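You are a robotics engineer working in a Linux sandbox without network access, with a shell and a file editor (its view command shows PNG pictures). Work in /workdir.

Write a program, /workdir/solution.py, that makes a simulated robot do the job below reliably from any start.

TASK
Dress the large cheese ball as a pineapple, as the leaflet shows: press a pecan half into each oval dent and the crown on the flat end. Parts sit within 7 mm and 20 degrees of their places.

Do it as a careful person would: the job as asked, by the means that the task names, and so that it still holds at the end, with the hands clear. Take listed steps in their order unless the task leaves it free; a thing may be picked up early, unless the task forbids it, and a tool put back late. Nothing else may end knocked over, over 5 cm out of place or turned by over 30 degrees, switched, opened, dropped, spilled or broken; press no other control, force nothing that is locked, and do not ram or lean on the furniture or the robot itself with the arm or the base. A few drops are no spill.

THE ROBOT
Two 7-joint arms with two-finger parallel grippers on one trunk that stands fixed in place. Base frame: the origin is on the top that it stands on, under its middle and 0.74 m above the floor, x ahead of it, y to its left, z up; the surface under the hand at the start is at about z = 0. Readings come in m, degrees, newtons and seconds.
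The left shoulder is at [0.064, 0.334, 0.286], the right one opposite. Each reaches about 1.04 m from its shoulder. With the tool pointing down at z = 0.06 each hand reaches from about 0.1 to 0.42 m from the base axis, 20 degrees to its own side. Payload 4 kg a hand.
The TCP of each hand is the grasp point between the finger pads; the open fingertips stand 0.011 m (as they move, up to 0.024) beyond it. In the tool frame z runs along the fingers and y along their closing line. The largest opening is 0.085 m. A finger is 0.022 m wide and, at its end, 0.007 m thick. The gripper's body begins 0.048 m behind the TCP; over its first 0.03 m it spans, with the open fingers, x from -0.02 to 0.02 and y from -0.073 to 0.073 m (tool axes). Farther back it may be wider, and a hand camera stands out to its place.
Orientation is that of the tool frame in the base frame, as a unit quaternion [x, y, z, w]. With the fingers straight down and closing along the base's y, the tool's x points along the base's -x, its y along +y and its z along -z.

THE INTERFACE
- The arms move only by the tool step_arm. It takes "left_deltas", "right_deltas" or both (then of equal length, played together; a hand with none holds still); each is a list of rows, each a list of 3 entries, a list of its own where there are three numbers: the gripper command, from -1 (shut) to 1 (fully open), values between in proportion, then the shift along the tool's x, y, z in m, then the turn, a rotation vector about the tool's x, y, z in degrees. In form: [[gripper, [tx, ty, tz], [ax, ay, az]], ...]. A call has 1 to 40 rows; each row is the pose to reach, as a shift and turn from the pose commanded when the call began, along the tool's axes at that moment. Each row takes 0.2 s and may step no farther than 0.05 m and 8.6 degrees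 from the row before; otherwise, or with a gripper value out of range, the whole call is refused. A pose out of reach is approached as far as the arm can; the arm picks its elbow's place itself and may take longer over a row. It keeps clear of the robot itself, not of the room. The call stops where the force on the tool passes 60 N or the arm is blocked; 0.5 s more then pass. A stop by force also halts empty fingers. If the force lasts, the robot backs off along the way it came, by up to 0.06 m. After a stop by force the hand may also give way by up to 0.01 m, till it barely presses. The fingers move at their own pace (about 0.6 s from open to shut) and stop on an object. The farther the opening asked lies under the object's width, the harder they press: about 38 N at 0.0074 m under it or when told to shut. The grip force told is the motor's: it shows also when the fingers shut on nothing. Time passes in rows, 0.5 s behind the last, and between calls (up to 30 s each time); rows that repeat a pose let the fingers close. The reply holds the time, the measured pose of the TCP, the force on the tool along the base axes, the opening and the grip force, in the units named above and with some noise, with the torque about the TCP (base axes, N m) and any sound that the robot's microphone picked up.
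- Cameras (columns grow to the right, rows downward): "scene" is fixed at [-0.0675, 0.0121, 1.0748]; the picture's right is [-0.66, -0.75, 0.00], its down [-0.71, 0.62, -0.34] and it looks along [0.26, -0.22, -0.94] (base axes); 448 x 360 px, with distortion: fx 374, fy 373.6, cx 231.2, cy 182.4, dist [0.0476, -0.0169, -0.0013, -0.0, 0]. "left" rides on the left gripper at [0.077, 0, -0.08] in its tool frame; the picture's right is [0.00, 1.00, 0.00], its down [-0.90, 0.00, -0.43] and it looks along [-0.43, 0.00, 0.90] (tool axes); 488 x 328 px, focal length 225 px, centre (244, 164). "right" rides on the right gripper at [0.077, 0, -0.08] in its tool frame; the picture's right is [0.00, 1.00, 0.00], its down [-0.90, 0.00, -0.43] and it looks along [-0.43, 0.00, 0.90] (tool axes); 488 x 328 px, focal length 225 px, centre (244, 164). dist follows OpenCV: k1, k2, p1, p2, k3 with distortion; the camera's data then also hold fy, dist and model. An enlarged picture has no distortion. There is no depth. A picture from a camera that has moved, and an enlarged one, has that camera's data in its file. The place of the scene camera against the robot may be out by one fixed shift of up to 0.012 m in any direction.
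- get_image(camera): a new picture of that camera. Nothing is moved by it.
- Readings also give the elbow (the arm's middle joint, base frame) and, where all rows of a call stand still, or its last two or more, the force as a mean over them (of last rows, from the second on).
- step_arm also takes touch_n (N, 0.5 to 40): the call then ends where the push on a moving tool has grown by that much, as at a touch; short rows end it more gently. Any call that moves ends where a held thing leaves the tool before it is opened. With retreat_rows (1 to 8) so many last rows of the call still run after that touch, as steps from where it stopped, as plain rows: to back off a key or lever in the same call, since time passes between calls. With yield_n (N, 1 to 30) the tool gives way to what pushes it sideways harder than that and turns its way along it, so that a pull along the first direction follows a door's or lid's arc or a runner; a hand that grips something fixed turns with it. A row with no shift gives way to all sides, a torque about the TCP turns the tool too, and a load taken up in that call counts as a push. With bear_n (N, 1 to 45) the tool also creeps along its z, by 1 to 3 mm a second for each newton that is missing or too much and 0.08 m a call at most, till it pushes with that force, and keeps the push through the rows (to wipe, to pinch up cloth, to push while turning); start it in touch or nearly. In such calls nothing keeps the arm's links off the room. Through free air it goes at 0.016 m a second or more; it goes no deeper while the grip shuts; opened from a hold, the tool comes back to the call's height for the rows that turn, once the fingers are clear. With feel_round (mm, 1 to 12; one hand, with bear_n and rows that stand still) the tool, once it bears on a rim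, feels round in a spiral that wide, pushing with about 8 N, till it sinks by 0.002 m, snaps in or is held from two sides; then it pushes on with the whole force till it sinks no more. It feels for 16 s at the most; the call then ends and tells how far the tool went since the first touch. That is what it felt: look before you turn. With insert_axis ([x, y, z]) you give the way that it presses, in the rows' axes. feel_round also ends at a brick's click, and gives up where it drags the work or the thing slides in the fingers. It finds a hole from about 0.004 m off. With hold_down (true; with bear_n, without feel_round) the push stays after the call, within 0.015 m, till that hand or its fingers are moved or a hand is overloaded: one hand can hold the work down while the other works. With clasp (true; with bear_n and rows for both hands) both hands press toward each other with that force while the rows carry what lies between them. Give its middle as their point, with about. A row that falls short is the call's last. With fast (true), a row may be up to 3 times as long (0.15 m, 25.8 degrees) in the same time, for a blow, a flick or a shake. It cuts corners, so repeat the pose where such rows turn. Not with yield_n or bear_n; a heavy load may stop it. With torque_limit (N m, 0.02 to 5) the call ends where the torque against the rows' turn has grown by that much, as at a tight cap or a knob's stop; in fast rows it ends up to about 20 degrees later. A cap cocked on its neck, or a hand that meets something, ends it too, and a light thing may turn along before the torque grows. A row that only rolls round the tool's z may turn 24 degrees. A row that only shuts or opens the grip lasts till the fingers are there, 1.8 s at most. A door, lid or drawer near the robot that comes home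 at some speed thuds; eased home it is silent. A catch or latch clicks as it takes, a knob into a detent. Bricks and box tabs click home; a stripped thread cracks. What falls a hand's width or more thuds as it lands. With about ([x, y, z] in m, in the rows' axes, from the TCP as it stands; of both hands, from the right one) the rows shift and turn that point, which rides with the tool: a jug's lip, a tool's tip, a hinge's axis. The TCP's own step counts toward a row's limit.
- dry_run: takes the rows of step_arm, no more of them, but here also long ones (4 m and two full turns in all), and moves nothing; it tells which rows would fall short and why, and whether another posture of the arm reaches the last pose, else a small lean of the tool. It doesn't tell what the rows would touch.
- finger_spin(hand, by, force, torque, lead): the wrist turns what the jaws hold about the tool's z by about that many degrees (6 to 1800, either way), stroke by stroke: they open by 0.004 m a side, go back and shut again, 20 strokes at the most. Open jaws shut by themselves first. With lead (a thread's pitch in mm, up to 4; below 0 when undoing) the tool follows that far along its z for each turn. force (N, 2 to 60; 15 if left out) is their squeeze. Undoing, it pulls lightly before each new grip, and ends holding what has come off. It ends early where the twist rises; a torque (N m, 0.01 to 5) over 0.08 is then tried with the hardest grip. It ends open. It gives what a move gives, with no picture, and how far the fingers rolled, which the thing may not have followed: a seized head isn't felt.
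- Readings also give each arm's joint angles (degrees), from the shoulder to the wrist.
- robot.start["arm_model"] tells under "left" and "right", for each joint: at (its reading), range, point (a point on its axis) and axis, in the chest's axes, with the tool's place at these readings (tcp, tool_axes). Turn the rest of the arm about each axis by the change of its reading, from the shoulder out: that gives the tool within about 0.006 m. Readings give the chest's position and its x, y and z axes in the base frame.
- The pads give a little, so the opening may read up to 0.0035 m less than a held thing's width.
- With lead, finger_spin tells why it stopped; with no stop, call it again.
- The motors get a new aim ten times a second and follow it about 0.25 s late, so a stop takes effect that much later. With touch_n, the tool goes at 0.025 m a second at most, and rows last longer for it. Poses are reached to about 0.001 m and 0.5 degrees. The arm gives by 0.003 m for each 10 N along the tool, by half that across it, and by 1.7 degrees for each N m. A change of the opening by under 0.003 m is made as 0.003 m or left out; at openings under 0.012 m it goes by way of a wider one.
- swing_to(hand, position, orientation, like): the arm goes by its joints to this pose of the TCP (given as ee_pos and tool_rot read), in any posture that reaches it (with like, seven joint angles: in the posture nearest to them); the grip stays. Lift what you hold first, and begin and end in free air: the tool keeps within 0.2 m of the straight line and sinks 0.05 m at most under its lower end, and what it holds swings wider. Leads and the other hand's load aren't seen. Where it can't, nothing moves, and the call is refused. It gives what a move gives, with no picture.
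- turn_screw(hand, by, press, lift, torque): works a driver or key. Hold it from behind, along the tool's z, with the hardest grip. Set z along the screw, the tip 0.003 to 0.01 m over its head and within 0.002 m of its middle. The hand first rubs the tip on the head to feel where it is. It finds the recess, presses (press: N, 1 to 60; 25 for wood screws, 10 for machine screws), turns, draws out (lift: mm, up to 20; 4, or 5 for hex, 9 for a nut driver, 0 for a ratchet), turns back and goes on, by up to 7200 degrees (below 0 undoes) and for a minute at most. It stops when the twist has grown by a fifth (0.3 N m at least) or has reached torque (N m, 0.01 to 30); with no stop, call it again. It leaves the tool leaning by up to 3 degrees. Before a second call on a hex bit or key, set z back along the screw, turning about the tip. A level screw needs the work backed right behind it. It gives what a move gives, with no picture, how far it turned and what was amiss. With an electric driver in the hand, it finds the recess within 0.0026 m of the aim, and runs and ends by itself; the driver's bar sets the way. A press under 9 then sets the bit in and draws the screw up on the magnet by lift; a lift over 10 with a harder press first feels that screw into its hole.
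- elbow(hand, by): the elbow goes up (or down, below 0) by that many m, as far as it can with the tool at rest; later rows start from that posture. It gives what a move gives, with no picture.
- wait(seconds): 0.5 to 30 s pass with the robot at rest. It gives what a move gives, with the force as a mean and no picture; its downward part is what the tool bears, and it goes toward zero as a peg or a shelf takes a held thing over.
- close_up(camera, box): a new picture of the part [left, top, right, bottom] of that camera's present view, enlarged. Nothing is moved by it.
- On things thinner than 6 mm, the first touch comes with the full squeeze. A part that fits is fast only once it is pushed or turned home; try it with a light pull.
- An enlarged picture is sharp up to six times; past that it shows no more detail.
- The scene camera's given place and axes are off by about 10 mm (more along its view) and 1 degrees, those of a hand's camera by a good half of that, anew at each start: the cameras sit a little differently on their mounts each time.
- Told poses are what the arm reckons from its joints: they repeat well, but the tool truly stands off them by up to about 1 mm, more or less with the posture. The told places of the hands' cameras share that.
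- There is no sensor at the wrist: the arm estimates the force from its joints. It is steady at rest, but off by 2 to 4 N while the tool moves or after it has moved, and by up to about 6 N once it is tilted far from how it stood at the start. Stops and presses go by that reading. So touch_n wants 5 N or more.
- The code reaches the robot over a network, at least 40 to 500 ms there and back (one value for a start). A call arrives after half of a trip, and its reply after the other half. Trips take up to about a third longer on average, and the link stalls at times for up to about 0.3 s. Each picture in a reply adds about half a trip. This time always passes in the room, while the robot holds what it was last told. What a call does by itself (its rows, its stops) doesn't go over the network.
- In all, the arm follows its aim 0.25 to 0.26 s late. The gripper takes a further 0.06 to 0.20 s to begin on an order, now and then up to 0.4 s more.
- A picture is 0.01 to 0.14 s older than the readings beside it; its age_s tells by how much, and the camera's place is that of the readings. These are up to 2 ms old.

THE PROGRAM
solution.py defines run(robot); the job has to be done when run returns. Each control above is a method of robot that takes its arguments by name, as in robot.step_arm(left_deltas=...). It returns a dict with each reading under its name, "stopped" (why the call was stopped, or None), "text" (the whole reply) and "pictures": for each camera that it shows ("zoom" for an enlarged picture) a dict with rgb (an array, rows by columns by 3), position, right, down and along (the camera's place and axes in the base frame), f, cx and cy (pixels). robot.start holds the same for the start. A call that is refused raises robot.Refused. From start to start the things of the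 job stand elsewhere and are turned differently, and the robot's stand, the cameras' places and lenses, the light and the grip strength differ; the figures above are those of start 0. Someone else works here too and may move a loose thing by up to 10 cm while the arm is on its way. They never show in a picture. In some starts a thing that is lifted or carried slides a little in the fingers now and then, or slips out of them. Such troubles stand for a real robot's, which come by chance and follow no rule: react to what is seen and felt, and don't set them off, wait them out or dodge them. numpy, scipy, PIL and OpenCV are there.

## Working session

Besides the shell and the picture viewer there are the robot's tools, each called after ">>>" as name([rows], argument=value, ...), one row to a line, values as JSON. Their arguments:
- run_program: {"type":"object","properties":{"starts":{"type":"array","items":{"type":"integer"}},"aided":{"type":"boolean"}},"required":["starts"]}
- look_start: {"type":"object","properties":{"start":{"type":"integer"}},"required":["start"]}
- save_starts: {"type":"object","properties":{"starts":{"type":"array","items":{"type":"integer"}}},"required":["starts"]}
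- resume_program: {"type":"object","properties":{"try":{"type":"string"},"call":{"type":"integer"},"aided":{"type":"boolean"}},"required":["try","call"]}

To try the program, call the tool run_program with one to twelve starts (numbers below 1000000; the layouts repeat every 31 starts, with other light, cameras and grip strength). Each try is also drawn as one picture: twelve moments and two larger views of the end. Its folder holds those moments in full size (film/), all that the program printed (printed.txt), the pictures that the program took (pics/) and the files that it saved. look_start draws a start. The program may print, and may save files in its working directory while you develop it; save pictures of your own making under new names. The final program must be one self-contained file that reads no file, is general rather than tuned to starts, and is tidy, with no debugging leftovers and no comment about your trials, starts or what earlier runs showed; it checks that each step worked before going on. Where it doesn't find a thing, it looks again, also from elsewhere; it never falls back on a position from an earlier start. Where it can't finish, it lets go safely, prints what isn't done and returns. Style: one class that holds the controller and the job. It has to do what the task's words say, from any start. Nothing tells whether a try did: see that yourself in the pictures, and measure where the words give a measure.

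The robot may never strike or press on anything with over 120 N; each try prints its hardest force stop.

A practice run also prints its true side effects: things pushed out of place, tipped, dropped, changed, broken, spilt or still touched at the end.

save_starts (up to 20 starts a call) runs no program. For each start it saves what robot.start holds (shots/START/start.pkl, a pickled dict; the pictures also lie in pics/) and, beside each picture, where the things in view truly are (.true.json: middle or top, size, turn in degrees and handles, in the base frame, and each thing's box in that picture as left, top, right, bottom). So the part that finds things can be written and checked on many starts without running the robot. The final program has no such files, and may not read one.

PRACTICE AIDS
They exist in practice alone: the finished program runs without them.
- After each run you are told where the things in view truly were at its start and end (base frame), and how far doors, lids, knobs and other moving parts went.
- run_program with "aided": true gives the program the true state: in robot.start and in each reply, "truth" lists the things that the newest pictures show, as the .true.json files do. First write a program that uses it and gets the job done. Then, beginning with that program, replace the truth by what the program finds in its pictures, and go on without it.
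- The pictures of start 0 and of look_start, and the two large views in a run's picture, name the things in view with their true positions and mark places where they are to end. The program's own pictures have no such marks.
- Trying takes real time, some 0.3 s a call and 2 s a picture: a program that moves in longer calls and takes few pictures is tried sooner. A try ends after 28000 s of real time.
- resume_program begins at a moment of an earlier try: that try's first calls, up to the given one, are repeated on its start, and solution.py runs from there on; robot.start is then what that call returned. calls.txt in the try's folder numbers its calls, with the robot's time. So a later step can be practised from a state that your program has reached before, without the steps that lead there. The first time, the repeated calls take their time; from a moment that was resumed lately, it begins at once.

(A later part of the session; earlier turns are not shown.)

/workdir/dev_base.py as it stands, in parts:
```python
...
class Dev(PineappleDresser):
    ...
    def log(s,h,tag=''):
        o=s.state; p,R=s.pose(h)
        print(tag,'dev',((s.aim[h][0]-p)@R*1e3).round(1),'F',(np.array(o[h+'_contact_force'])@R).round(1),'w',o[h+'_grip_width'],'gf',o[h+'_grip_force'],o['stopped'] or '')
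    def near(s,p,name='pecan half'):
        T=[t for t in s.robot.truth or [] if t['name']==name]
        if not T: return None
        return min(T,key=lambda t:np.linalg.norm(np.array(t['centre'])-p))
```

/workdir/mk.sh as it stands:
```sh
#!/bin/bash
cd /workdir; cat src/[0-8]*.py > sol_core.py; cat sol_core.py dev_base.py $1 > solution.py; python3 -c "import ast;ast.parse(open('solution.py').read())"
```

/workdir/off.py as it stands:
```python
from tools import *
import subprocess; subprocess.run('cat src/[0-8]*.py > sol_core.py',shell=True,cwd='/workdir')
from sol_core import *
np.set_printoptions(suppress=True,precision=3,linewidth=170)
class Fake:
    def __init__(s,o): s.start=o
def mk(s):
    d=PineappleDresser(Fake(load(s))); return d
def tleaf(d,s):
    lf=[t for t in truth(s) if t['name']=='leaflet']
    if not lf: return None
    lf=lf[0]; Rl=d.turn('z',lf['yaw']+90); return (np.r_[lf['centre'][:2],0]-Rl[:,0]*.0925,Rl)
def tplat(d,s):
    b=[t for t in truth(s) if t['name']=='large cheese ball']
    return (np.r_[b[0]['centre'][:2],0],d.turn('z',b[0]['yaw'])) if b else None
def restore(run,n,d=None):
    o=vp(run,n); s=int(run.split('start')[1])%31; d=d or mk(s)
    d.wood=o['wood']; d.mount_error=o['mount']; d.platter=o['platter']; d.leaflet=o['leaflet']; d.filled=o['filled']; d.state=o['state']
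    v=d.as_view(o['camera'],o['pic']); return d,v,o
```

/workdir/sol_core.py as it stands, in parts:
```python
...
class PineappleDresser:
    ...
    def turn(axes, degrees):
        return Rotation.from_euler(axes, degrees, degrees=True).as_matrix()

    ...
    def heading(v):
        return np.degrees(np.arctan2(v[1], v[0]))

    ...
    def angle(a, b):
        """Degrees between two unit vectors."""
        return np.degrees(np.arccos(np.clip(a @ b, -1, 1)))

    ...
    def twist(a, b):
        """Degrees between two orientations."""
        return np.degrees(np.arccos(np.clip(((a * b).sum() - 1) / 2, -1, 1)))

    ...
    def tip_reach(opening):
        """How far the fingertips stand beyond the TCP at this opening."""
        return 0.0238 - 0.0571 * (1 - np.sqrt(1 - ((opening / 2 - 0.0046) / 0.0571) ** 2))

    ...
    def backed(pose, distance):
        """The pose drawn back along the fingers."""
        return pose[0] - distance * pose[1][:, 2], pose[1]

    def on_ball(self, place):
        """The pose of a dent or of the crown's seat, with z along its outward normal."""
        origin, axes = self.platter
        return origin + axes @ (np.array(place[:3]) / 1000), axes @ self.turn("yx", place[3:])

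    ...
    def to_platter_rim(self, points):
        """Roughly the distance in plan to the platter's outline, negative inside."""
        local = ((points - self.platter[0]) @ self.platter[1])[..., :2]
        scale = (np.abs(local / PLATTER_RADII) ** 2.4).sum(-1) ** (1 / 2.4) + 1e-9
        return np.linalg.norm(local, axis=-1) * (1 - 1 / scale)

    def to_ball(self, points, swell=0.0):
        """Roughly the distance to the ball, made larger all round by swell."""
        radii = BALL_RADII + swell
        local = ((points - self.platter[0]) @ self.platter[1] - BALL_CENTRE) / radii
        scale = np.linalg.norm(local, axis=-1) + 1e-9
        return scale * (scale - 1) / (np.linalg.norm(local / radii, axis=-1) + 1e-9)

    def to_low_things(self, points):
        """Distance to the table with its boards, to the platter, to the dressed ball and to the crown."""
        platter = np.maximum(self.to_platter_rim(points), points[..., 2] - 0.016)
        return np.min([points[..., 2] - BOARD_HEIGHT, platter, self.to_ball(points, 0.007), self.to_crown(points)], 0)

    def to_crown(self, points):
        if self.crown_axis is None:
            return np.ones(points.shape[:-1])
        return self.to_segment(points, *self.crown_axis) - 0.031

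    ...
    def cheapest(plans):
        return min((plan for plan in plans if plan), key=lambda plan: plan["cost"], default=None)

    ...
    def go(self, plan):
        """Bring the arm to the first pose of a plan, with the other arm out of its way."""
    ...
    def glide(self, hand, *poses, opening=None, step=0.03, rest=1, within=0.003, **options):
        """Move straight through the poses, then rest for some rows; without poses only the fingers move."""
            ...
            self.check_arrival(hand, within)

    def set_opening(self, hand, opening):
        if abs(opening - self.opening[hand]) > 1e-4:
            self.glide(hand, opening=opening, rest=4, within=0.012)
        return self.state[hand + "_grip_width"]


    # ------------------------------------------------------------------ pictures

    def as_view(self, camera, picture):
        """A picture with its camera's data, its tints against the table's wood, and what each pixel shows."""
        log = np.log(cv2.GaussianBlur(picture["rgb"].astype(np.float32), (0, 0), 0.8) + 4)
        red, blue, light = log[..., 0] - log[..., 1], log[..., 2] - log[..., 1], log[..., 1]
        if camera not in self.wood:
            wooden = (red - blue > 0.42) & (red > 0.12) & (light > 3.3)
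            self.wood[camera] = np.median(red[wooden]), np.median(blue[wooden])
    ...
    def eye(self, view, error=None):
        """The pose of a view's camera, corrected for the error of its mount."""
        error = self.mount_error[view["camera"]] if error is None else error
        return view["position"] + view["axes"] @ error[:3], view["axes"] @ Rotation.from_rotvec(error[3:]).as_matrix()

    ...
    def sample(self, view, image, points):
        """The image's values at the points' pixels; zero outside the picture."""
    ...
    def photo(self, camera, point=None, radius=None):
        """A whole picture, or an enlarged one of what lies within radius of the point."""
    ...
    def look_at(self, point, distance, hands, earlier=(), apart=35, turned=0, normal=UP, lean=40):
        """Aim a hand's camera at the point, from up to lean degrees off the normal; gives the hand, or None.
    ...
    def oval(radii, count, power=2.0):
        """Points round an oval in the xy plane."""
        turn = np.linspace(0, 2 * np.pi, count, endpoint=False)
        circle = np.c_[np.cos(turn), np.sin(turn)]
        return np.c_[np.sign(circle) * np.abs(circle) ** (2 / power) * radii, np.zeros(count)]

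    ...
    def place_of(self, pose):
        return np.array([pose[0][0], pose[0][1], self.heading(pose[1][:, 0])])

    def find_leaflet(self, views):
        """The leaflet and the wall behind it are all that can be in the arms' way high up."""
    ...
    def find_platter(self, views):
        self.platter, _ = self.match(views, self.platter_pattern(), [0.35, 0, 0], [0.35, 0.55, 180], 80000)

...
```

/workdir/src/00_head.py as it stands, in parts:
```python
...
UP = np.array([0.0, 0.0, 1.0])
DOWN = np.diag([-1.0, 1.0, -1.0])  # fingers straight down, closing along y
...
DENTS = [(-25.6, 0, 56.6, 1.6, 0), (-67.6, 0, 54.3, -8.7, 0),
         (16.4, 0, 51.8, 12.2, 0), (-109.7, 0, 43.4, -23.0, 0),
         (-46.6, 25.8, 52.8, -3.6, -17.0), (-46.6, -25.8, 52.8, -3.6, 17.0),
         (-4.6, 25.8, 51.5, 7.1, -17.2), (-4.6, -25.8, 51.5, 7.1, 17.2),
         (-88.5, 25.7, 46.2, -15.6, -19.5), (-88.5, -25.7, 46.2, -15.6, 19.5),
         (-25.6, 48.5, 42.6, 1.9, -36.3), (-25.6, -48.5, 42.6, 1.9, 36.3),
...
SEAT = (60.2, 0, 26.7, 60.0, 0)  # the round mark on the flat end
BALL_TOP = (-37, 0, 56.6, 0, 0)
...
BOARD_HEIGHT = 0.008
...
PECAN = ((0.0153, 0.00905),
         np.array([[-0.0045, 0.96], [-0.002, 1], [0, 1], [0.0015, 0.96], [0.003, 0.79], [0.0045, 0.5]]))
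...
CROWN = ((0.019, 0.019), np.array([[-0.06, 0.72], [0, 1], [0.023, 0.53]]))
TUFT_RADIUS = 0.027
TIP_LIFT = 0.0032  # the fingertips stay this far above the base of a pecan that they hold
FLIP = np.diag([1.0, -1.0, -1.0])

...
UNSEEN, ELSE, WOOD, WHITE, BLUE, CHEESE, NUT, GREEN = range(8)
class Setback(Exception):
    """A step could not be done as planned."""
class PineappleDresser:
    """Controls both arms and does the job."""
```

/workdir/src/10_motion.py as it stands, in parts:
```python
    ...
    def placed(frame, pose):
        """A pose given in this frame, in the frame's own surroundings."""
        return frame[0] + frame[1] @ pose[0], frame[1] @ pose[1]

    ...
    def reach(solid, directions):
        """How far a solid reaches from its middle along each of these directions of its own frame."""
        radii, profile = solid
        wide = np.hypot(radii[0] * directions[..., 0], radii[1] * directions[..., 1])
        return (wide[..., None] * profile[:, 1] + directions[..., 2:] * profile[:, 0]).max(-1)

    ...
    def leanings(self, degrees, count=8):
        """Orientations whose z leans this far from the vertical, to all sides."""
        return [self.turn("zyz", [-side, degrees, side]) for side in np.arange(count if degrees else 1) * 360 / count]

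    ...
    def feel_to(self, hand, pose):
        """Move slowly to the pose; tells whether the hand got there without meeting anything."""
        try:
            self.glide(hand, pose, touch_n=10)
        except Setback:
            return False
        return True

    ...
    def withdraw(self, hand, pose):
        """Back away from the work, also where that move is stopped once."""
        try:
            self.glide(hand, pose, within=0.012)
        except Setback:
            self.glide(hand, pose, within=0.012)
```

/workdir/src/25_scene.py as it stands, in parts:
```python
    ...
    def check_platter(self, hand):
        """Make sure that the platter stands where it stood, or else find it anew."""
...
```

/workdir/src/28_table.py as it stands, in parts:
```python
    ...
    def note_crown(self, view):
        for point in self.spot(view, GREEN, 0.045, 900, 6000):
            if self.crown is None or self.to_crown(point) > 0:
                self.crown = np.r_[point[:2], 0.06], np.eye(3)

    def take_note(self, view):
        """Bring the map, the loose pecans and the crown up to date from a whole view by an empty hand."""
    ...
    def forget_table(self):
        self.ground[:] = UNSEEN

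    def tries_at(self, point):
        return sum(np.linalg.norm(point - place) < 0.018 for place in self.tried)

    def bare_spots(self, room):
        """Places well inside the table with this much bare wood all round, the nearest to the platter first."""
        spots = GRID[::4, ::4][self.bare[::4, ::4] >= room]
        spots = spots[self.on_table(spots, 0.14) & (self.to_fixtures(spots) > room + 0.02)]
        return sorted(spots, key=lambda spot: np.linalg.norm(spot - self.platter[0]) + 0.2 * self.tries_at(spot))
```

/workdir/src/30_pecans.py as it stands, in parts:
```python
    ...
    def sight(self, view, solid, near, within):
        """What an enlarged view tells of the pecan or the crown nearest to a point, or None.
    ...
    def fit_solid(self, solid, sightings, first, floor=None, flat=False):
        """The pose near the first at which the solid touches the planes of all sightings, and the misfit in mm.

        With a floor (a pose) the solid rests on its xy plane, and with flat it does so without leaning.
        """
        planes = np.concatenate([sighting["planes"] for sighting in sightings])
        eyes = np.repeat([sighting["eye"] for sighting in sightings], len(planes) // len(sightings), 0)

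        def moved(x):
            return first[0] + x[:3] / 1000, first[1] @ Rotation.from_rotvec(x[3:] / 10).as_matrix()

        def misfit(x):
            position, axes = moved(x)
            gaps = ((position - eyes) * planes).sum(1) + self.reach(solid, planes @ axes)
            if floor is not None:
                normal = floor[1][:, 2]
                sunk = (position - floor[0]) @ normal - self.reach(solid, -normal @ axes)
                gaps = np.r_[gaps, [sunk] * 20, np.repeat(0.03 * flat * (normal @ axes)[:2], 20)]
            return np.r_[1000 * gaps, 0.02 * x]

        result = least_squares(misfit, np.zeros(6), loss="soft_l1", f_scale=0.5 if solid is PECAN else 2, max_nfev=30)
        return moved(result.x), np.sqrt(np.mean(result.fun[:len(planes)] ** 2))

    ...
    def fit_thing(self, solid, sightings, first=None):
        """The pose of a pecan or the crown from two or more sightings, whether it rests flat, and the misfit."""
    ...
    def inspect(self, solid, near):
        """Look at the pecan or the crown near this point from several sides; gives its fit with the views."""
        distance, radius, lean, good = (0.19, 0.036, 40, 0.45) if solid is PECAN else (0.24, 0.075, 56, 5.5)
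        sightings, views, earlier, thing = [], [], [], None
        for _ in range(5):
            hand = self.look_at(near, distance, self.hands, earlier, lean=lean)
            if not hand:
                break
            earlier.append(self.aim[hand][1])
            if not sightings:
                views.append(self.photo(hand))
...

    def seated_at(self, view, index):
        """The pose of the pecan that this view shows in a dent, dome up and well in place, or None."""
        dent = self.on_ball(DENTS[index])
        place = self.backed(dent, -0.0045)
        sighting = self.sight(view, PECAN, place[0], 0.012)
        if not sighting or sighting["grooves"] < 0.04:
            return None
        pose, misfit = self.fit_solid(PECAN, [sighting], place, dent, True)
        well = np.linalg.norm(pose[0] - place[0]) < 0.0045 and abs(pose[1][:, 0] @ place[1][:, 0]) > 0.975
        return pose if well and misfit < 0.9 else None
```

```bash
cd /workdir; cat > src/40_handling.py <<'E'

    # ------------------------------------------------------------------ taking and putting down

    def pecan_grip(self, yaw, pitch=0, slide=0.0, gap=0.006, side=np.eye(3)):
        """A grip on a pecan: the fingers turned by yaw from across it, leaning by pitch and slid along their edge.

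        Gives the tool's pose in the pecan's frame, and over the spot on which the pecan is put down again.
        """
        width = 2 * self.reach(PECAN, self.turn("z", yaw)[:, 1])
        axes, lower = self.turn("y", pitch) @ DOWN, np.copysign(1, pitch)
        corner = [lower * np.interp(abs(pitch), (0, 15, 30, 45, 65), (11, 4.5, 1.5, 0, -2)) / 1000 + slide, 0,
                  (0.0016 if pitch else TIP_LIFT) - 0.0045]
        tcp = corner + lower * 0.011 * axes[:, 0] - self.tip_reach(width) * axes[:, 2]
        pose = self.placed((np.zeros(3), self.turn("z", yaw)), (tcp, axes))
        cost = (np.interp(abs((yaw + 90) % 180 - 90), (0, 20, 40, 90), (0, 1, 3, 1.5)) + abs(pitch) / 15
                + 200 * abs(slide) + 300 * (0.006 - gap))
        return {"pose": self.placed((np.zeros(3), side), pose), "rest": (pose[0] + 0.0055 * UP, pose[1]),
                "width": width, "gap": gap, "cost": cost}

    def plain_grips(self, gaps=(0.006,)):
        """The grips in which a pecan can be pressed into a dent."""
        return [self.pecan_grip(yaw, gap=gap) for yaw in (0, 180) for gap in gaps]

    def shifting_grips(self, side):
        """The grips by which a pecan can be brought to a better place."""
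        leans = [(0, slide) for slide in (0, 0.0045, -0.0045, 0.009, -0.009)]
        leans += [(pitch, 0) for pitch in (15, -15, 30, -30, 45, -45)]
        return [self.pecan_grip(yaw + half_turn, pitch, slide, gap, side) for yaw in (0, 20, -20, 40, -40, 90)
                for half_turn in (0, 180) for pitch, slide in leans for gap in (0.006, 0.003)]

    def flipping_grips(self):
        """Taken from low on one side and let go from low on the other, a pecan tips over onto its base."""
        rest = np.array([-0.02, 0, 0.027]), self.turn("y", -50) @ DOWN
        return [dict(self.pecan_grip(yaw, 65, side=FLIP), rest=rest) for yaw in (0, 180)]

    def crown_grips(self, pose):
        """Grips on the crown's tuft, the fingers slanted to its axis and closing about level."""
        grips, standing = [], pose[1][2, 2] > 0.9
        resting = (0.061 if standing else TUFT_RADIUS + 0.003) * UP, pose[1]
        for slant, cost in ((30, 0), (45, 0), (60, 0.6), (15, 0.6), (0, 1.2), (75, 1.2), (90, 1.2), (102, 2)):
            for side in range(0, 360, 30 if standing else 15):
                for roll in (0, 180):
                    grip = np.zeros(3), self.turn("zyz", [roll, slant, side]) @ DOWN
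                    rest = self.placed(resting, grip)
                    if abs(rest[1][2, 1]) < 0.2 and rest[1][2, 2] < -0.45:
                        grips.append({"pose": grip, "rest": rest, "width": 2 * TUFT_RADIUS, "gap": 0.012,
                                      "cost": cost, "slant": slant, "roll": roll})
        return grips

    def fingers_fit(self, tool, grip, thing):
        """Whether the views show that all the room which the fingers need round the thing is empty."""
        place, half = thing["pose"][0], grip["width"] / 2 + grip["gap"]
        local = np.stack(np.meshgrid(np.linspace(-0.011, 0.011, 5), np.outer([1, -1], [half, half + 0.007]),
                                     self.tip_reach(grip["width"]) - np.array([0, 0.005, 0.012, 0.025])), -1)
        points = (tool[0] + local.reshape(-1, 1, 3) @ tool[1].T + self.oval(min(0.4 * grip["gap"], 0.003), 6))
        points = points.reshape(-1, 3)
        lowest = np.interp(self.to_platter_rim(points), (-0.022, -0.012, 0.002, 0.003), (0.009, 0.015, 0.015, 0.0008))
        if ((points[:, 2] < lowest).any() or self.to_crown(points).min() < -0.002
                or self.to_ball(points).min() < (-0.004 if self.lies_on_ball(place) else 0.002)):
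            return False
        empty = points[:, 2] > place[2] + 0.018
        for view in thing["views"]:
            kinds = self.sample(view, view["kinds"], points)
            empty |= (kinds == WOOD) | (points[:, 2] > BOARD_HEIGHT + 0.0008) & ~np.isin(kinds, (UNSEEN, NUT))
        return empty.all()

    def lies_on_ball(self, point):
        return point[2] > 0.03 and self.to_ball(point) < 0.012

    def way_to(self, tool):
        """From hovering over a grip down into it."""
        return [(self.backed(tool, 0.035)[0] + 0.03 * UP, tool[1]), self.backed(tool, 0.02), tool]

    def taking_plan(self, thing, grips, hands, onward=lambda hand, grip: 0):
        """The best plan to take the thing by one of the grips; onward gives the cost of what follows, or None."""
        plans = []
        for grip in sorted(grips, key=lambda grip: grip["cost"]):
            if plans and grip["cost"] > plans[0]["grip"]["cost"] + 1.1:
                break
            tool = self.placed(thing["pose"], grip["pose"])
            if "views" in thing and not self.fingers_fit(tool, grip, thing):
                continue
            for hand in hands:
                plan = self.plan(hand, self.way_to(tool), grip["width"] + 2 * grip["gap"])
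                later = plan and onward(hand, grip)
                if later is not None:
                    cost = plan["cost"] + 2 * grip["cost"] + later + 1.5 * (hand != self.active)
                    plans.append(dict(plan, grip=grip, cost=cost))
        return self.cheapest(plans)

    def is_holding(self):
        return self.state[self.active + "_grip_width"] > self.opening[self.active] + 0.003

    def take(self, plan, thing):
        """Hover, make sure that the thing still lies there, close the fingers on it and lift it."""
        hand, grip, solid, place = plan["hand"], plan["grip"], thing["solid"], thing["pose"][0]
        self.set_opening(hand, grip["width"] + 2 * grip["gap"])
        self.go(plan)
        radius, leeway = (0.028, 0.003) if solid is PECAN else (0.07, 0.012)
        sighting = self.sight(self.photo(hand, place, radius), solid, place, 0.5 * radius)
        if sighting is None or np.linalg.norm(np.cross(sighting["ray"], place - sighting["eye"])) > leeway:
            self.take_note(self.photo(hand))
            raise Setback("it is not under the hand")
        if solid is PECAN:
            thing = self.fit_thing(solid, thing["sightings"] + [sighting], thing["pose"])
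        hover, above, tool = self.way_to(self.placed(thing["pose"], grip["pose"]))
        self.glide(hand, above)
        if not self.feel_to(hand, tool):
            raise Setback("the fingers met something")
        self.set_opening(hand, grip["width"] - 0.009)
        if not self.is_holding() and solid is PECAN:
            self.set_opening(hand, 0.009)
        if not self.is_holding():
            raise Setback("the fingers closed on nothing")
        self.held = {"hand": hand, "grip": grip, "solid": solid}
        if solid is PECAN:
            self.pecans = [pecan for pecan in self.pecans if np.linalg.norm(pecan - place) > 0.012]
        else:
            self.crown = None
        self.glide(hand, above, hover, within=0.006)
        if not self.is_holding():
            raise Setback("it slipped out of the fingers")

    def putting_plan(self, room, usable):
        """A plan to put the held thing down where there is this much room and the spot is usable, or None."""
        hand, grip = self.held["hand"], self.held["grip"]
        for place in self.bare_spots(room)[:60]:
            plans = []
            for spot in [(place, self.turn("z", yaw)) for yaw in range(0, 360, 45)]:
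                plan = self.plan(hand, self.way_to(self.placed(spot, grip["rest"])), grip["width"] + 0.006)
                if plan and usable(spot):
                    plans.append(dict(plan, place=place))
            if plans:
                return self.cheapest(plans)
        return None

    def put_down(self, usable=lambda spot: True):
        """Lay the held thing on a bare spot, one that is usable if there is any."""
        hand, grip, solid = self.held["hand"], self.held["grip"], self.held["solid"]
        plan = (self.putting_plan(0.065, usable) or self.putting_plan(0.04, usable)
                or self.putting_plan(0.03, lambda spot: True))
        if not plan:
            raise Setback("there is no bare spot within reach")
        hover, above, tool = plan["poses"]
        self.go(plan)
        self.glide(hand, above)
        self.feel_to(hand, tool)
        self.set_opening(hand, grip["width"] + 0.006)
        self.held = None
        if solid is PECAN:
            self.pecans.append(plan["place"] + 0.006 * UP)
        else:
            self.crown = plan["place"] + 0.06 * UP, np.eye(3)
        self.withdraw(hand, above)
        self.withdraw(hand, hover)
E
cat > src/50_job.py <<'E'

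    # ------------------------------------------------------------------ the pecans

    def seating_plan(self, hand, index):
        """A plan to hold a pecan into a dent; the fingers lean off its normal only where the arm needs that."""
        dent, plans = self.on_ball(DENTS[index]), []
        for lean in (0, 4, 8, 12, 16):
            for leaning in self.leanings(lean):
                pecan = self.placed(dent, (self.reach(PECAN, -leaning[2]) * UP, leaning))
                for grip in self.plain_grips():
                    tool = self.placed(pecan, grip["pose"])
                    plan = self.plan(hand, [self.backed(tool, 0.045), tool], RELEASE_OPENING)
                    if plan:
                        plans.append(dict(plan, lean=lean, cost=plan["cost"] + 0.25 * lean))
            if any(plan["gap"] > 0.015 or plan["lean"] < lean for plan in plans):
                break
        return self.cheapest(plans)

    def seating_plans(self, index):
        """The plans of the hands that are about equally fit for this dent."""
        plans = [plan for plan in (self.seating_plan(hand, index) for hand in self.hands) if plan]
        if not plans:
            raise Setback("the dent is out of reach")
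        awkward = [plan["lean"] + 400 * max(0, 0.015 - plan["gap"]) for plan in plans]
        return [plan for plan, score in zip(plans, awkward) if score < min(awkward) + 3]

    def choose_pecan(self, hands):
        """The loose pecan to try next. Those near the platter, which both hands reach, are kept for last."""
        def order(pecan):
            reaching = [hand for hand in hands if np.linalg.norm(pecan - self.chain[hand]["point"][1]) < 0.7]
            return (self.tries_at(pecan) - 2 * self.lies_on_ball(pecan) + 0.7 * (not reaching)
                    + 0.15 * (self.active not in reaching) - 0.5 * np.linalg.norm(pecan - self.platter[0]))

        for distance in (0.36, 0.28):
            patience = 2 if len(self.pecans) + len(self.filled) >= len(DENTS) else 0
            while min(map(self.tries_at, self.pecans), default=99) > patience and self.look_further(distance):
                pass
            if min(map(self.tries_at, self.pecans), default=99) < 4:
                break
            self.forget_table()
        if not self.pecans:
            raise Setback("no loose pecan is seen")
        return min(self.pecans, key=order)

    def shift_pecan(self, pecan, hands):
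        """Turn a pecan over, or lay it flat where one of these hands can take it in a plain grip."""
        upside_down = pecan["pose"][1][2, 2] < 0
        plan = upside_down and pecan["flat"] and self.taking_plan(pecan, self.flipping_grips(), self.hands)
        side = FLIP if upside_down and not plan else np.eye(3)
        plan = plan or self.taking_plan(pecan, self.shifting_grips(side), self.hands)
        if not plan:
            if self.to_crown(pecan["pose"][0] + 0.05 * UP) < 0.1 and not self.crowned:
                return self.shift_crown(self.inspect(CROWN, self.crown[0]))
            raise Setback("no grip fits the pecan")
        self.take(plan, pecan)
        grips, hands = (self.flipping_grips(), self.hands) if side is FLIP else (self.plain_grips(), hands)
        along = self.turn("z", 0)
        self.put_down(lambda spot: self.taking_plan({"pose": self.placed(spot, (0.0045 * UP, side))}, grips, hands))

    def is_seated(self, pose, index):
        """Whether a pecan at this pose lies well within what is allowed."""
        place, axes = self.backed(self.on_ball(DENTS[index]), -0.0045)
        turned = min(self.twist(pose[1], axes @ self.turn("z", yaw)) for yaw in (0, 180))
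        return np.linalg.norm(pose[0] - place) < 0.0045 and turned < 13

    def press_home(self, plan, index, pecan):
        """From hovering, press on the pecan in a dent with the shut fingertips, and check that it stays."""
        hand, (hover, (_, axes)) = plan["hand"], plan["poses"]
        normal = self.on_ball(DENTS[index])[1][:, 2]
        top = pecan[0] + 0.0045 * normal - self.tip_reach(0) * axes[:, 2], axes
        self.set_opening(hand, 0)
        felt = self.press(hand, top, normal, np.arange(0.004, -0.0061, -0.001), 5)
        self.withdraw(hand, hover)
        self.set_opening(hand, 0.03)
        if not felt or not self.pecan_in(hand, index):
            raise Setback("the pecan did not stay in its dent")

    def pecan_in(self, hand, index):
        """The pose of the pecan that the hand's camera sees well seated in a dent, dome up, or None."""
        dent = self.on_ball(DENTS[index])
        place = self.backed(dent, -0.0045)
        sighting = self.sight(self.photo(hand, place[0], 0.028), PECAN, place[0], 0.012)
        if not sighting or sighting["grooves"] < 0.04:
            return None
        pose, misfit = self.fit_solid(PECAN, [sighting], place, dent, True)
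        return pose if misfit < 0.9 and self.is_seated(pose, index) else None

    def seat_pecan(self, index):
        """Lay the held pecan into its dent, let go and press it home."""
        hand, plan = self.active, self.seating_plan(self.active, index)
        if not plan:
            raise Setback("the dent is out of reach")
        self.go(plan)
        self.check_platter(hand)
        if not self.is_holding():
            raise Setback("the pecan slipped out of the fingers")
        hover, tool = plan["poses"]
        heights = np.r_[0.007, 0.005, 0.0035, np.arange(0.002, -0.003, -0.0007)]
        self.press(hand, tool, self.on_ball(DENTS[index])[1][:, 2], heights, 2.5)
        self.set_opening(hand, RELEASE_OPENING)
        self.held = None
        self.withdraw(hand, hover)
        pecan = self.pecan_in(hand, index)
        if not pecan:
            raise Setback("the pecan does not lie well in its dent")
        self.press_home(plan, index, pecan)

    def fill_dent(self, index):
        """One try to fill a dent; it may end with a pecan only brought into a better place."""
        plans = self.seating_plans(index)
        hands = [plan["hand"] for plan in plans]
        self.tried.append(self.choose_pecan(hands))
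        pecan = self.inspect(PECAN, self.tried[-1])
        place = self.tried[-1] = pecan["pose"][0]
        if any(np.linalg.norm(place - self.on_ball(DENTS[other])[0]) < 0.012 for other in self.filled):
            return
        if self.is_seated(pecan["pose"], index):
            plan = self.cheapest(plans)
            self.go(plan)
            self.press_home(plan, index, pecan["pose"])
        else:
            ready = pecan["flat"] and pecan["pose"][1][2, 2] > 0
            plan = ready and self.taking_plan(pecan, self.plain_grips((0.006, 0.0035, 0.002)), hands)
            if not plan:
                if not ready or self.tries_at(place) > 1 or all(map(self.tries_at, self.pecans)):
                    self.shift_pecan(pecan, hands)
                return
            self.take(plan, pecan)
            self.seat_pecan(index)
        self.filled.add(index)
        self.pecans = [loose for loose in self.pecans if np.linalg.norm(loose - self.on_ball(DENTS[index])[0]) > 0.015]

    def firm_up(self, index):
        """Press a seated pecan once more, since the fingers may have loosened it while laying its neighbours."""
        plan = min(self.seating_plans(index), key=lambda plan: plan["cost"] + 3 * (plan["hand"] != self.active))
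        self.set_opening(plan["hand"], 0.03)
        self.go(plan)
        pecan = self.pecan_in(plan["hand"], index)
        self.filled.discard(index)
        if not pecan:
            raise Setback("a pecan has left its place")
        self.press_home(plan, index, pecan)
        self.filled.add(index)

    # ------------------------------------------------------------------ the crown

    def crowning_plan(self, hand, grip):
        """A plan to hold the crown onto the flat end in this grip, and to draw the open fingers back."""
        seat, plans = self.on_ball(SEAT), []
        normal = seat[1][:, 2]
        for side in (180, 155, 205, 130, 230):
            tool = seat[0] + 0.0605 * normal, seat[1] @ self.turn("zyz", [grip["roll"], grip["slant"], side]) @ DOWN
            poses = [(tool[0] + 0.035 * normal + 0.03 * UP, tool[1]), (tool[0] + 0.015 * normal, tool[1]),
                     tool, self.backed(tool, 0.07)]
            plan = self.plan(hand, poses, 0.075)
            if plan:
                plans.append(dict(plan, cost=plan["cost"] + abs(side - 180) / 50))
        return self.cheapest(plans)

    def crown_taking_plan(self, crown):
        costs = {}

        def onward(hand, grip):
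            key = hand, grip["slant"], grip["roll"]
            if key not in costs:
                plan = self.crowning_plan(hand, grip)
                costs[key] = plan and 0.5 * plan["cost"]
            return costs[key]

        return self.taking_plan(crown, self.crown_grips(crown["pose"]), self.hands, onward)

    def shift_crown(self, crown):
        """Bring the crown to a free spot from which it can be taken to the ball."""
        self.crown = crown["pose"]
        plan = self.taking_plan(crown, self.crown_grips(crown["pose"]), self.hands)
        if not plan:
            raise Setback("no grip fits the crown")
        self.take(plan, crown)
        resting = (0.06 if crown["pose"][1][2, 2] > 0.9 else TUFT_RADIUS) * UP, crown["pose"][1]
        self.put_down(lambda spot: all(np.linalg.norm(spot[0] - pecan) > 0.12 for pecan in self.pecans)
                      and self.crown_taking_plan({"pose": self.placed(spot, resting)}))

    def find_crown(self):
        self.note_crown(self.photo("scene"))
        for distance in (0.42, 0.34):
            while self.crown is None and self.look_further(distance):
                pass
            if self.crown is not None:
                return
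            self.forget_table()
        raise Setback("the crown is not seen")

    def put_on_crown(self):
        """One try to press the crown onto the flat end; it counts once the crown is seen to stay there."""
        if self.crown is None:
            self.find_crown()
        try:
            crown = self.inspect(CROWN, self.crown[0])
        except Setback:
            if self.tries_at(self.crown[0]):
                self.crown = None
            self.tried.append(self.crown[0] if self.crown else UP)
            raise
        self.crown, seat = crown["pose"], self.on_ball(SEAT)
        normal = seat[1][:, 2]
        if (np.linalg.norm(self.backed(self.crown, 0.05)[0] - seat[0] - 0.01 * normal) < 0.007
                and self.angle(self.crown[1][:, 2], normal) < 15):
            self.crowned = True
            return
        plan = self.crown_taking_plan(crown)
        if not plan:
            return self.shift_crown(crown)
        hand = plan["hand"]
        self.take(plan, crown)
        plan = self.crowning_plan(hand, plan["grip"])
        if not plan:
            raise Setback("the flat end is out of reach")
        self.go(plan)
        if not self.is_holding():
            raise Setback("the crown slipped out of the fingers")
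        _, before, tool, clear = plan["poses"]
        self.glide(hand, before)
        self.press(hand, tool, normal, np.r_[0.01, 0.007, np.arange(0.004, -0.0071, -0.001)], 8)
        self.set_opening(hand, 0.075)
        self.held, self.crown = None, (tool[0], seat[1])
        self.withdraw(hand, clear)

    # ------------------------------------------------------------------ the job

    def get_bearings(self):
        views = [self.as_view(camera, picture) for camera, picture in self.robot.start["pictures"].items()]
        self.find_leaflet(views)
        self.find_platter(views)
        for view in views:
            self.note_crown(view) if view["camera"] == "scene" else self.take_note(view)
        while self.crown is None and self.look_further(0.42):
            pass

    def recover(self):
        """After a setback: get clear of the work, put down what is held, and look for what was lost."""
        hand = self.active
        pose = self.aim[hand] = self.pose(hand)
        if self.held and not self.is_holding():
            self.held = None
            self.forget_table()
        if self.to_low_things(self.backed(pose, -0.02)[0]) < 0.025:
            if not self.held and self.is_holding():
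                self.set_opening(hand, self.state[hand + "_grip_width"] + 0.007)
            self.withdraw(hand, self.way_to(pose)[1])
            self.withdraw(hand, self.way_to(pose)[0])
        if self.held:
            self.put_down()
        elif np.linalg.norm(pose[0] - self.platter[0]) < 0.2:
            hand = self.look_at(self.on_ball(BALL_TOP)[0], 0.24, self.hands)
            if hand:
                self.take_note(self.photo(hand))

    def attempt(self, step, *arguments):
        """Run a step; after a setback, make ready for the next one."""
        for action in (lambda: step(*arguments), self.recover, self.recover, self.recover):
            try:
                return action()
            except Setback as setback:
                print(f"Setback: {setback}.")

    def fill_dents(self):
        for index in range(len(DENTS)):
            for _ in range(12):
                if index not in self.filled:
                    self.attempt(self.fill_dent, index)

    def dress(self):
        self.get_bearings()
        self.attempt(self.calibrate)
        self.fill_dents()
        for index in sorted(self.filled):
            self.attempt(self.firm_up, index)
        self.fill_dents()
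        for _ in range(10):
            if not self.crowned:
                self.attempt(self.put_on_crown)
        self.attempt(self.park, self.active)
        empty = [index + 1 for index in range(len(DENTS)) if index not in self.filled]
        if empty:
            print(f"Not done: no pecan sits in dents {empty}.")
        if not self.crowned:
            print("Not done: the crown does not sit on the flat end.")
E
python3 - <<'E'
p='src/30_pecans.py'; s=open(p).read()
s=s[:s.index("\n    def seated_at(")]
open(p,'w').write(s)
p='src/00_head.py'; s=open(p).read()
s=s.replace("FLIP = np.diag","RELEASE_OPENING = 0.0215  # any wider, and the fingers would meet the pecans in the next dents\nFLIP = np.diag")
open(p,'w').write(s)
p='src/50_job.py'; s=open(p).read()
s=s.replace('        along = self.turn("z", 0)\n','')
open(p,'w').write(s)
E
cat > src/90_run.py <<'E'


def run(robot):
    PineappleDresser(robot).dress()
E
cat > dev5.py <<'E'
def tp(t):
    return t and (t['centre'],t['yaw'],t['tilt'])
class D(Dev):
    def say(s,*a): print('[%d c%d p%d]'%(s.state['t'],s.robot.calls,s.robot.n),*a,flush=True)
    def fit_rims(s,traced,hands=()):
        m=super().fit_rims(traced,hands); s.say('fit',[len(r[0]) for v,r in traced],round(m,2),s.place_of(s.platter),*[(h,(s.mount_error[h][:3]*1e3).round(1),np.degrees(s.mount_error[h][3:]).round(2)) for h in hands], tp(s.near(s.platter[0],'large cheese ball'))); return m
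    def inspect(s,solid,near):
        s.say('inspect','pecan' if solid is PECAN else 'crown',near.round(3),'hints',len(s.pecans))
        t=super().inspect(solid,near); p,R=t['pose']
        s.say('   ->',p.round(4),'yaw %.0f tilt %.0f'%(s.heading(R[:,0 if solid is PECAN else 2]),s.angle(R[:,2],UP)),'flat',t['flat'],'mis %.2f'%t['misfit'],np.round([x['grooves'] for x in t['sightings']],3),'true',tp(s.near(p,'pecan half' if solid is PECAN else 'pineapple crown')))
        return t
    def look_further(s,d=.36):
        r=super().look_further(d); s.say('look_further',r,len(s.pecans)); return r
    def take(s,plan,thing):
        g=plan['grip']; R=plan['poses'][-1][1]
        s.say('take',plan['hand'],'cost %.1f gap %.4f w %.4f tilt %.0f'%(g['cost'],g['gap'],g['width'],s.angle(-R[:,2],UP)),'clear %.3f'%plan['gap'],g.get('slant',''))
        super().take(plan,thing); s.log(plan['hand'],'    lifted')
    def put_down(s,*a):
        s.say('put_down'); super().put_down(*a); s.say('   at',s.aim[s.active][0])
    def press(s,hand,pose,normal,heights,force):
        pushes=[]; out=[]; r=False
        for height in heights:
            s.glide(hand,(pose[0]+height*normal,pose[1]),rest=3,within=.012)
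            pushes.append(normal@s.state[hand+'_contact_force']); out.append('%.1f:%.1f'%(1e3*(s.pose(hand)[0]-pose[0])@normal,pushes[-1]-pushes[0]))
            if pushes[-1]-pushes[0]>force: r=True; break
        s.say('   press',hand,r,'lean %.0f'%s.angle(-pose[1][:,2],normal),'F0 %.1f'%pushes[0],' '.join(out)); return r
    def fit_solid(s,solid,sightings,first,floor=None,flat=False):
        r=super().fit_solid(solid,sightings,first,floor,flat); s.lastfit=r,sightings; return r
    def pecan_in(s,hand,index):
        s.lastfit=None; r=super().pecan_in(hand,index); c,R=s.backed(s.on_ball(DENTS[index]),-.0045); msg=''
        if s.lastfit:
            (p,A),m=s.lastfit[0]; msg='err %s yaw %.0f mis %.2f gr %.3f'%(((p-c)@R*1e3).round(1),s.heading(R.T@A[:,0]),m,s.lastfit[1][0]['grooves'])
        t=s.near(c); b=s.near(c,'large cheese ball')
        if t and b:
            keep=s.platter; s.platter=(np.r_[b['centre'][:2],0],s.turn('z',b['yaw'])); c2,R2=s.backed(s.on_ball(DENTS[index]),-.0045); s.platter=keep
            msg+=' TRUE err %s yaw %.0f tilt %.0f'%(((t['centre']-c2)@R2*1e3).round(0),(t['yaw']-s.heading(R2[:,0])+90)%180-90,t['tilt']-s.angle(R2[:,2],UP))
        s.say('   in',index,bool(r),msg); return r
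    def match_platter(s,view,reach):
        b=s.place_of(s.platter); r=super().match_platter(view,reach); d=s.place_of(s.platter)-b
        s.say('   match',r,(d*[1e3,1e3,1]).round(1)); return r
    def fill_dent(s,i): s.say('=== dent',i); super().fill_dent(i)
    def park(s,h,w=None): s.say('park',h); super().park(h,w)
    def recover(s): s.log(s.active,'recover'); super().recover()
def run(robot):
    t0=time.time(); d=D(robot)
    try: d.dress()
    except Exception: traceback.print_exc(file=__import__('sys').stdout)
    d.say('end real',time.time()-t0,'cpu',time.process_time())
E
./mk.sh dev5.py; python3 -m pyflakes sol_core.py 2>&1 | head; python3 - <<'E'
from off import *
import time
d=mk(0); t0=time.time(); d.look_further=lambda *a:False; d.get_bearings(); print(time.time()-t0,d.crown,np.array(d.pecans))
for run,ns in (('037_start2',(18,20,22)),('037_start2',(24,26,28)),('037_start7',(16,18,20)),('037_start7',(22,24,26)),('037_start7',(46,48,50)),('037_start2',(48,50))):
    S=[]; solid=CROWN if ns[0]>45 else PECAN
    for n in ns:
        d,v,o=restore(run,n); S.append(d.sight(v,solid,o['point'],.02))
    t0=time.time(); t=d.fit_thing(solid,S); print(o['point'],t['pose'][0],d.angle(t['pose'][1][:,2],UP),t['flat'],t['misfit'],time.time()-t0)
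E
```

```text
python3.13: No module named pyflakes
4.005503416061401 (array([ 0.477, -0.508,  0.06 ]), array([[1., 0., 0.],
       [0., 1., 0.],
       [0., 0., 1.]])) [[ 0.335 -0.461  0.008]
 [ 0.357  0.247  0.008]
 [ 0.369  0.066  0.008]
 [ 0.397 -0.001  0.008]
 [ 0.413  0.066  0.008]
 [ 0.446  0.014  0.008]
 [ 0.499 -0.022  0.008]
 [ 0.502 -0.275  0.008]
 [ 0.372 -0.521  0.008]
 [ 0.501 -0.589  0.008]]
[0.373 0.127 0.005] [0.374 0.127 0.004] 179.98826573995498 True 0.3673133855810668 0.21874237060546875
[ 0.372 -0.347  0.013] [ 0.373 -0.347  0.012] 0.022240528022676963 True 0.38445837211528994 0.23221802711486816
[0.216 0.265 0.011] [0.216 0.265 0.012] 36.57306465854942 False 0.49653738609722325 0.24968314170837402
[0.276 0.054 0.005] [0.276 0.053 0.005] 0.2613596893747812 True 0.4190499970920427 0.21778082847595215
[ 0.446 -0.564  0.05 ] [ 0.444 -0.564  0.06 ] 0.3392628537412461 True 4.474464901450656 0.059187889099121094
[ 0.616 -0.377  0.05 ] [ 0.62  -0.372  0.06 ] 31.289513061843433 False 4.6946512674248675 0.05757570266723633
```

```bash
cd /workdir; python3 - <<'E'
p='src/30_pecans.py'; s=open(p).read()
s=s.replace('''            gaps = ((position - eyes) * planes).sum(1) + self.reach(solid, planes @ axes)
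''','''            gaps = ((position - eyes) * planes).sum(-1) + self.reach(solid, planes @ axes)
            gaps = (gaps - 0.8 * gaps.mean(1, keepdims=True)).ravel()  # an outline may be a little wide or narrow
''')
s=s.replace('''        planes = np.concatenate([sighting["planes"] for sighting in sightings])
        eyes = np.repeat([sighting["eye"] for sighting in sightings], len(planes) // len(sightings), 0)
''','''        planes = np.array([sighting["planes"] for sighting in sightings])
        eyes = np.array([[sighting["eye"]] for sighting in sightings])
''').replace("result.fun[:len(planes)]","result.fun[:planes[..., 0].size]")
open(p,'w').write(s)
E
cat > t.py <<'E'
from off import *
import time
for run,nn in (('037_start2',range(18,50,6)),('037_start7',range(16,50,6))):
  for n0 in nn:
    S=[]; solid=CROWN if n0>45 else PECAN
    for n in (n0,n0+2,n0+4):
        d,v,o=restore(run,n); S.append(d.sight(v,solid,o['point'],.02))
    S=[x for x in S if x]
    for k in (2,3):
      t=d.fit_thing(solid,S[:k]); p,R=t['pose']
      print(k,(t['pose'][0]-o['point'])*1e3,round(d.angle(R[:,2],UP)),t['flat'],round(t['misfit'],2),np.array([(((p-x['eye'])*x['planes']).sum(1)+d.reach(solid,x['planes']@R)).mean()*1e3 for x in S[:k]]))
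E
python3 t.py
```

```text
2 [ 1.176  0.297 -0.473] 180 True 0.2 [-0.295 -0.285]
3 [ 1.08   0.397 -0.58 ] 180 True 0.25 [-0.302 -0.297 -0.225]
2 [ 0.747  0.296 -0.595] 0 True 0.25 [0.019 0.109]
3 [ 0.636 -0.009 -0.538] 0 True 0.38 [ 0.029  0.1   -0.091]
2 [ 0.706  0.38  -0.66 ] 0 True 0.29 [-0.234 -0.126]
3 [ 0.564  0.674 -0.796] 0 True 0.35 [-0.246 -0.147 -0.194]
2 [-0.969  0.279 -1.821] 20 False 0.24 [-0.398 -0.136]
3 [-0.315  0.035 -0.913] 0 True 0.44 [-0.269 -0.231 -0.302]
2 [-0.841 -0.51  -0.699] 0 True 0.32 [-0.106 -0.198]
3 [-0.813 -0.234 -0.705] 0 True 0.36 [-0.118 -0.195 -0.238]
2 [ 0.258 -1.01   9.879] 0 True 1.72 [-7.603  1.04 ]
3 [ 0.258 -1.01   9.879] 0 True 1.72 [-7.603  1.04 ]
2 [-0.42   0.255  0.573] 35 False 0.31 [-0.16  -0.232]
3 [ 0.226 -0.103  1.109] 34 False 0.43 [-0.38  -0.278 -0.339]
2 [-0.104 -1.252 -0.326] 0 True 0.32 [-0.404 -0.167]
3 [-0.267 -1.244 -0.174] 0 True 0.29 [-0.393 -0.15  -0.347]
2 [-0.232 -1.438 -0.163] 0 True 0.43 [-0.032  0.074]
3 [-0.058 -1.05   0.077] 0 True 0.44 [-0.025  0.103  0.067]
2 [-0.23  -0.449 -0.587] 0 True 0.21 [-0.304 -0.181]
3 [-0.416 -0.193 -0.589] 0 True 0.42 [-0.312 -0.177 -0.28 ]
2 [-0.662 -0.422 -0.565] 0 True 0.26 [-0.323 -0.159]
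3 [-0.253 -0.525 -0.768] 0 True 0.44 [-0.337 -0.185 -0.248]
2 [ 0.081 -0.301  9.968] 0 True 1.66 [-7.262  0.385]
3 [-0.576 -0.166  9.788] 0 True 1.62 [-7.272  0.402  0.62 ]
```

```bash
cd /workdir; sed -i 's/(0.19, 0.036, 40, 0.45) if solid is PECAN else (0.24, 0.075, 56, 5.5)/(0.19, 0.036, 40, 0.5) if solid is PECAN else (0.24, 0.075, 56, 2.5)/' src/30_pecans.py; ./mk.sh dev5.py
```

```text
(no output)
```

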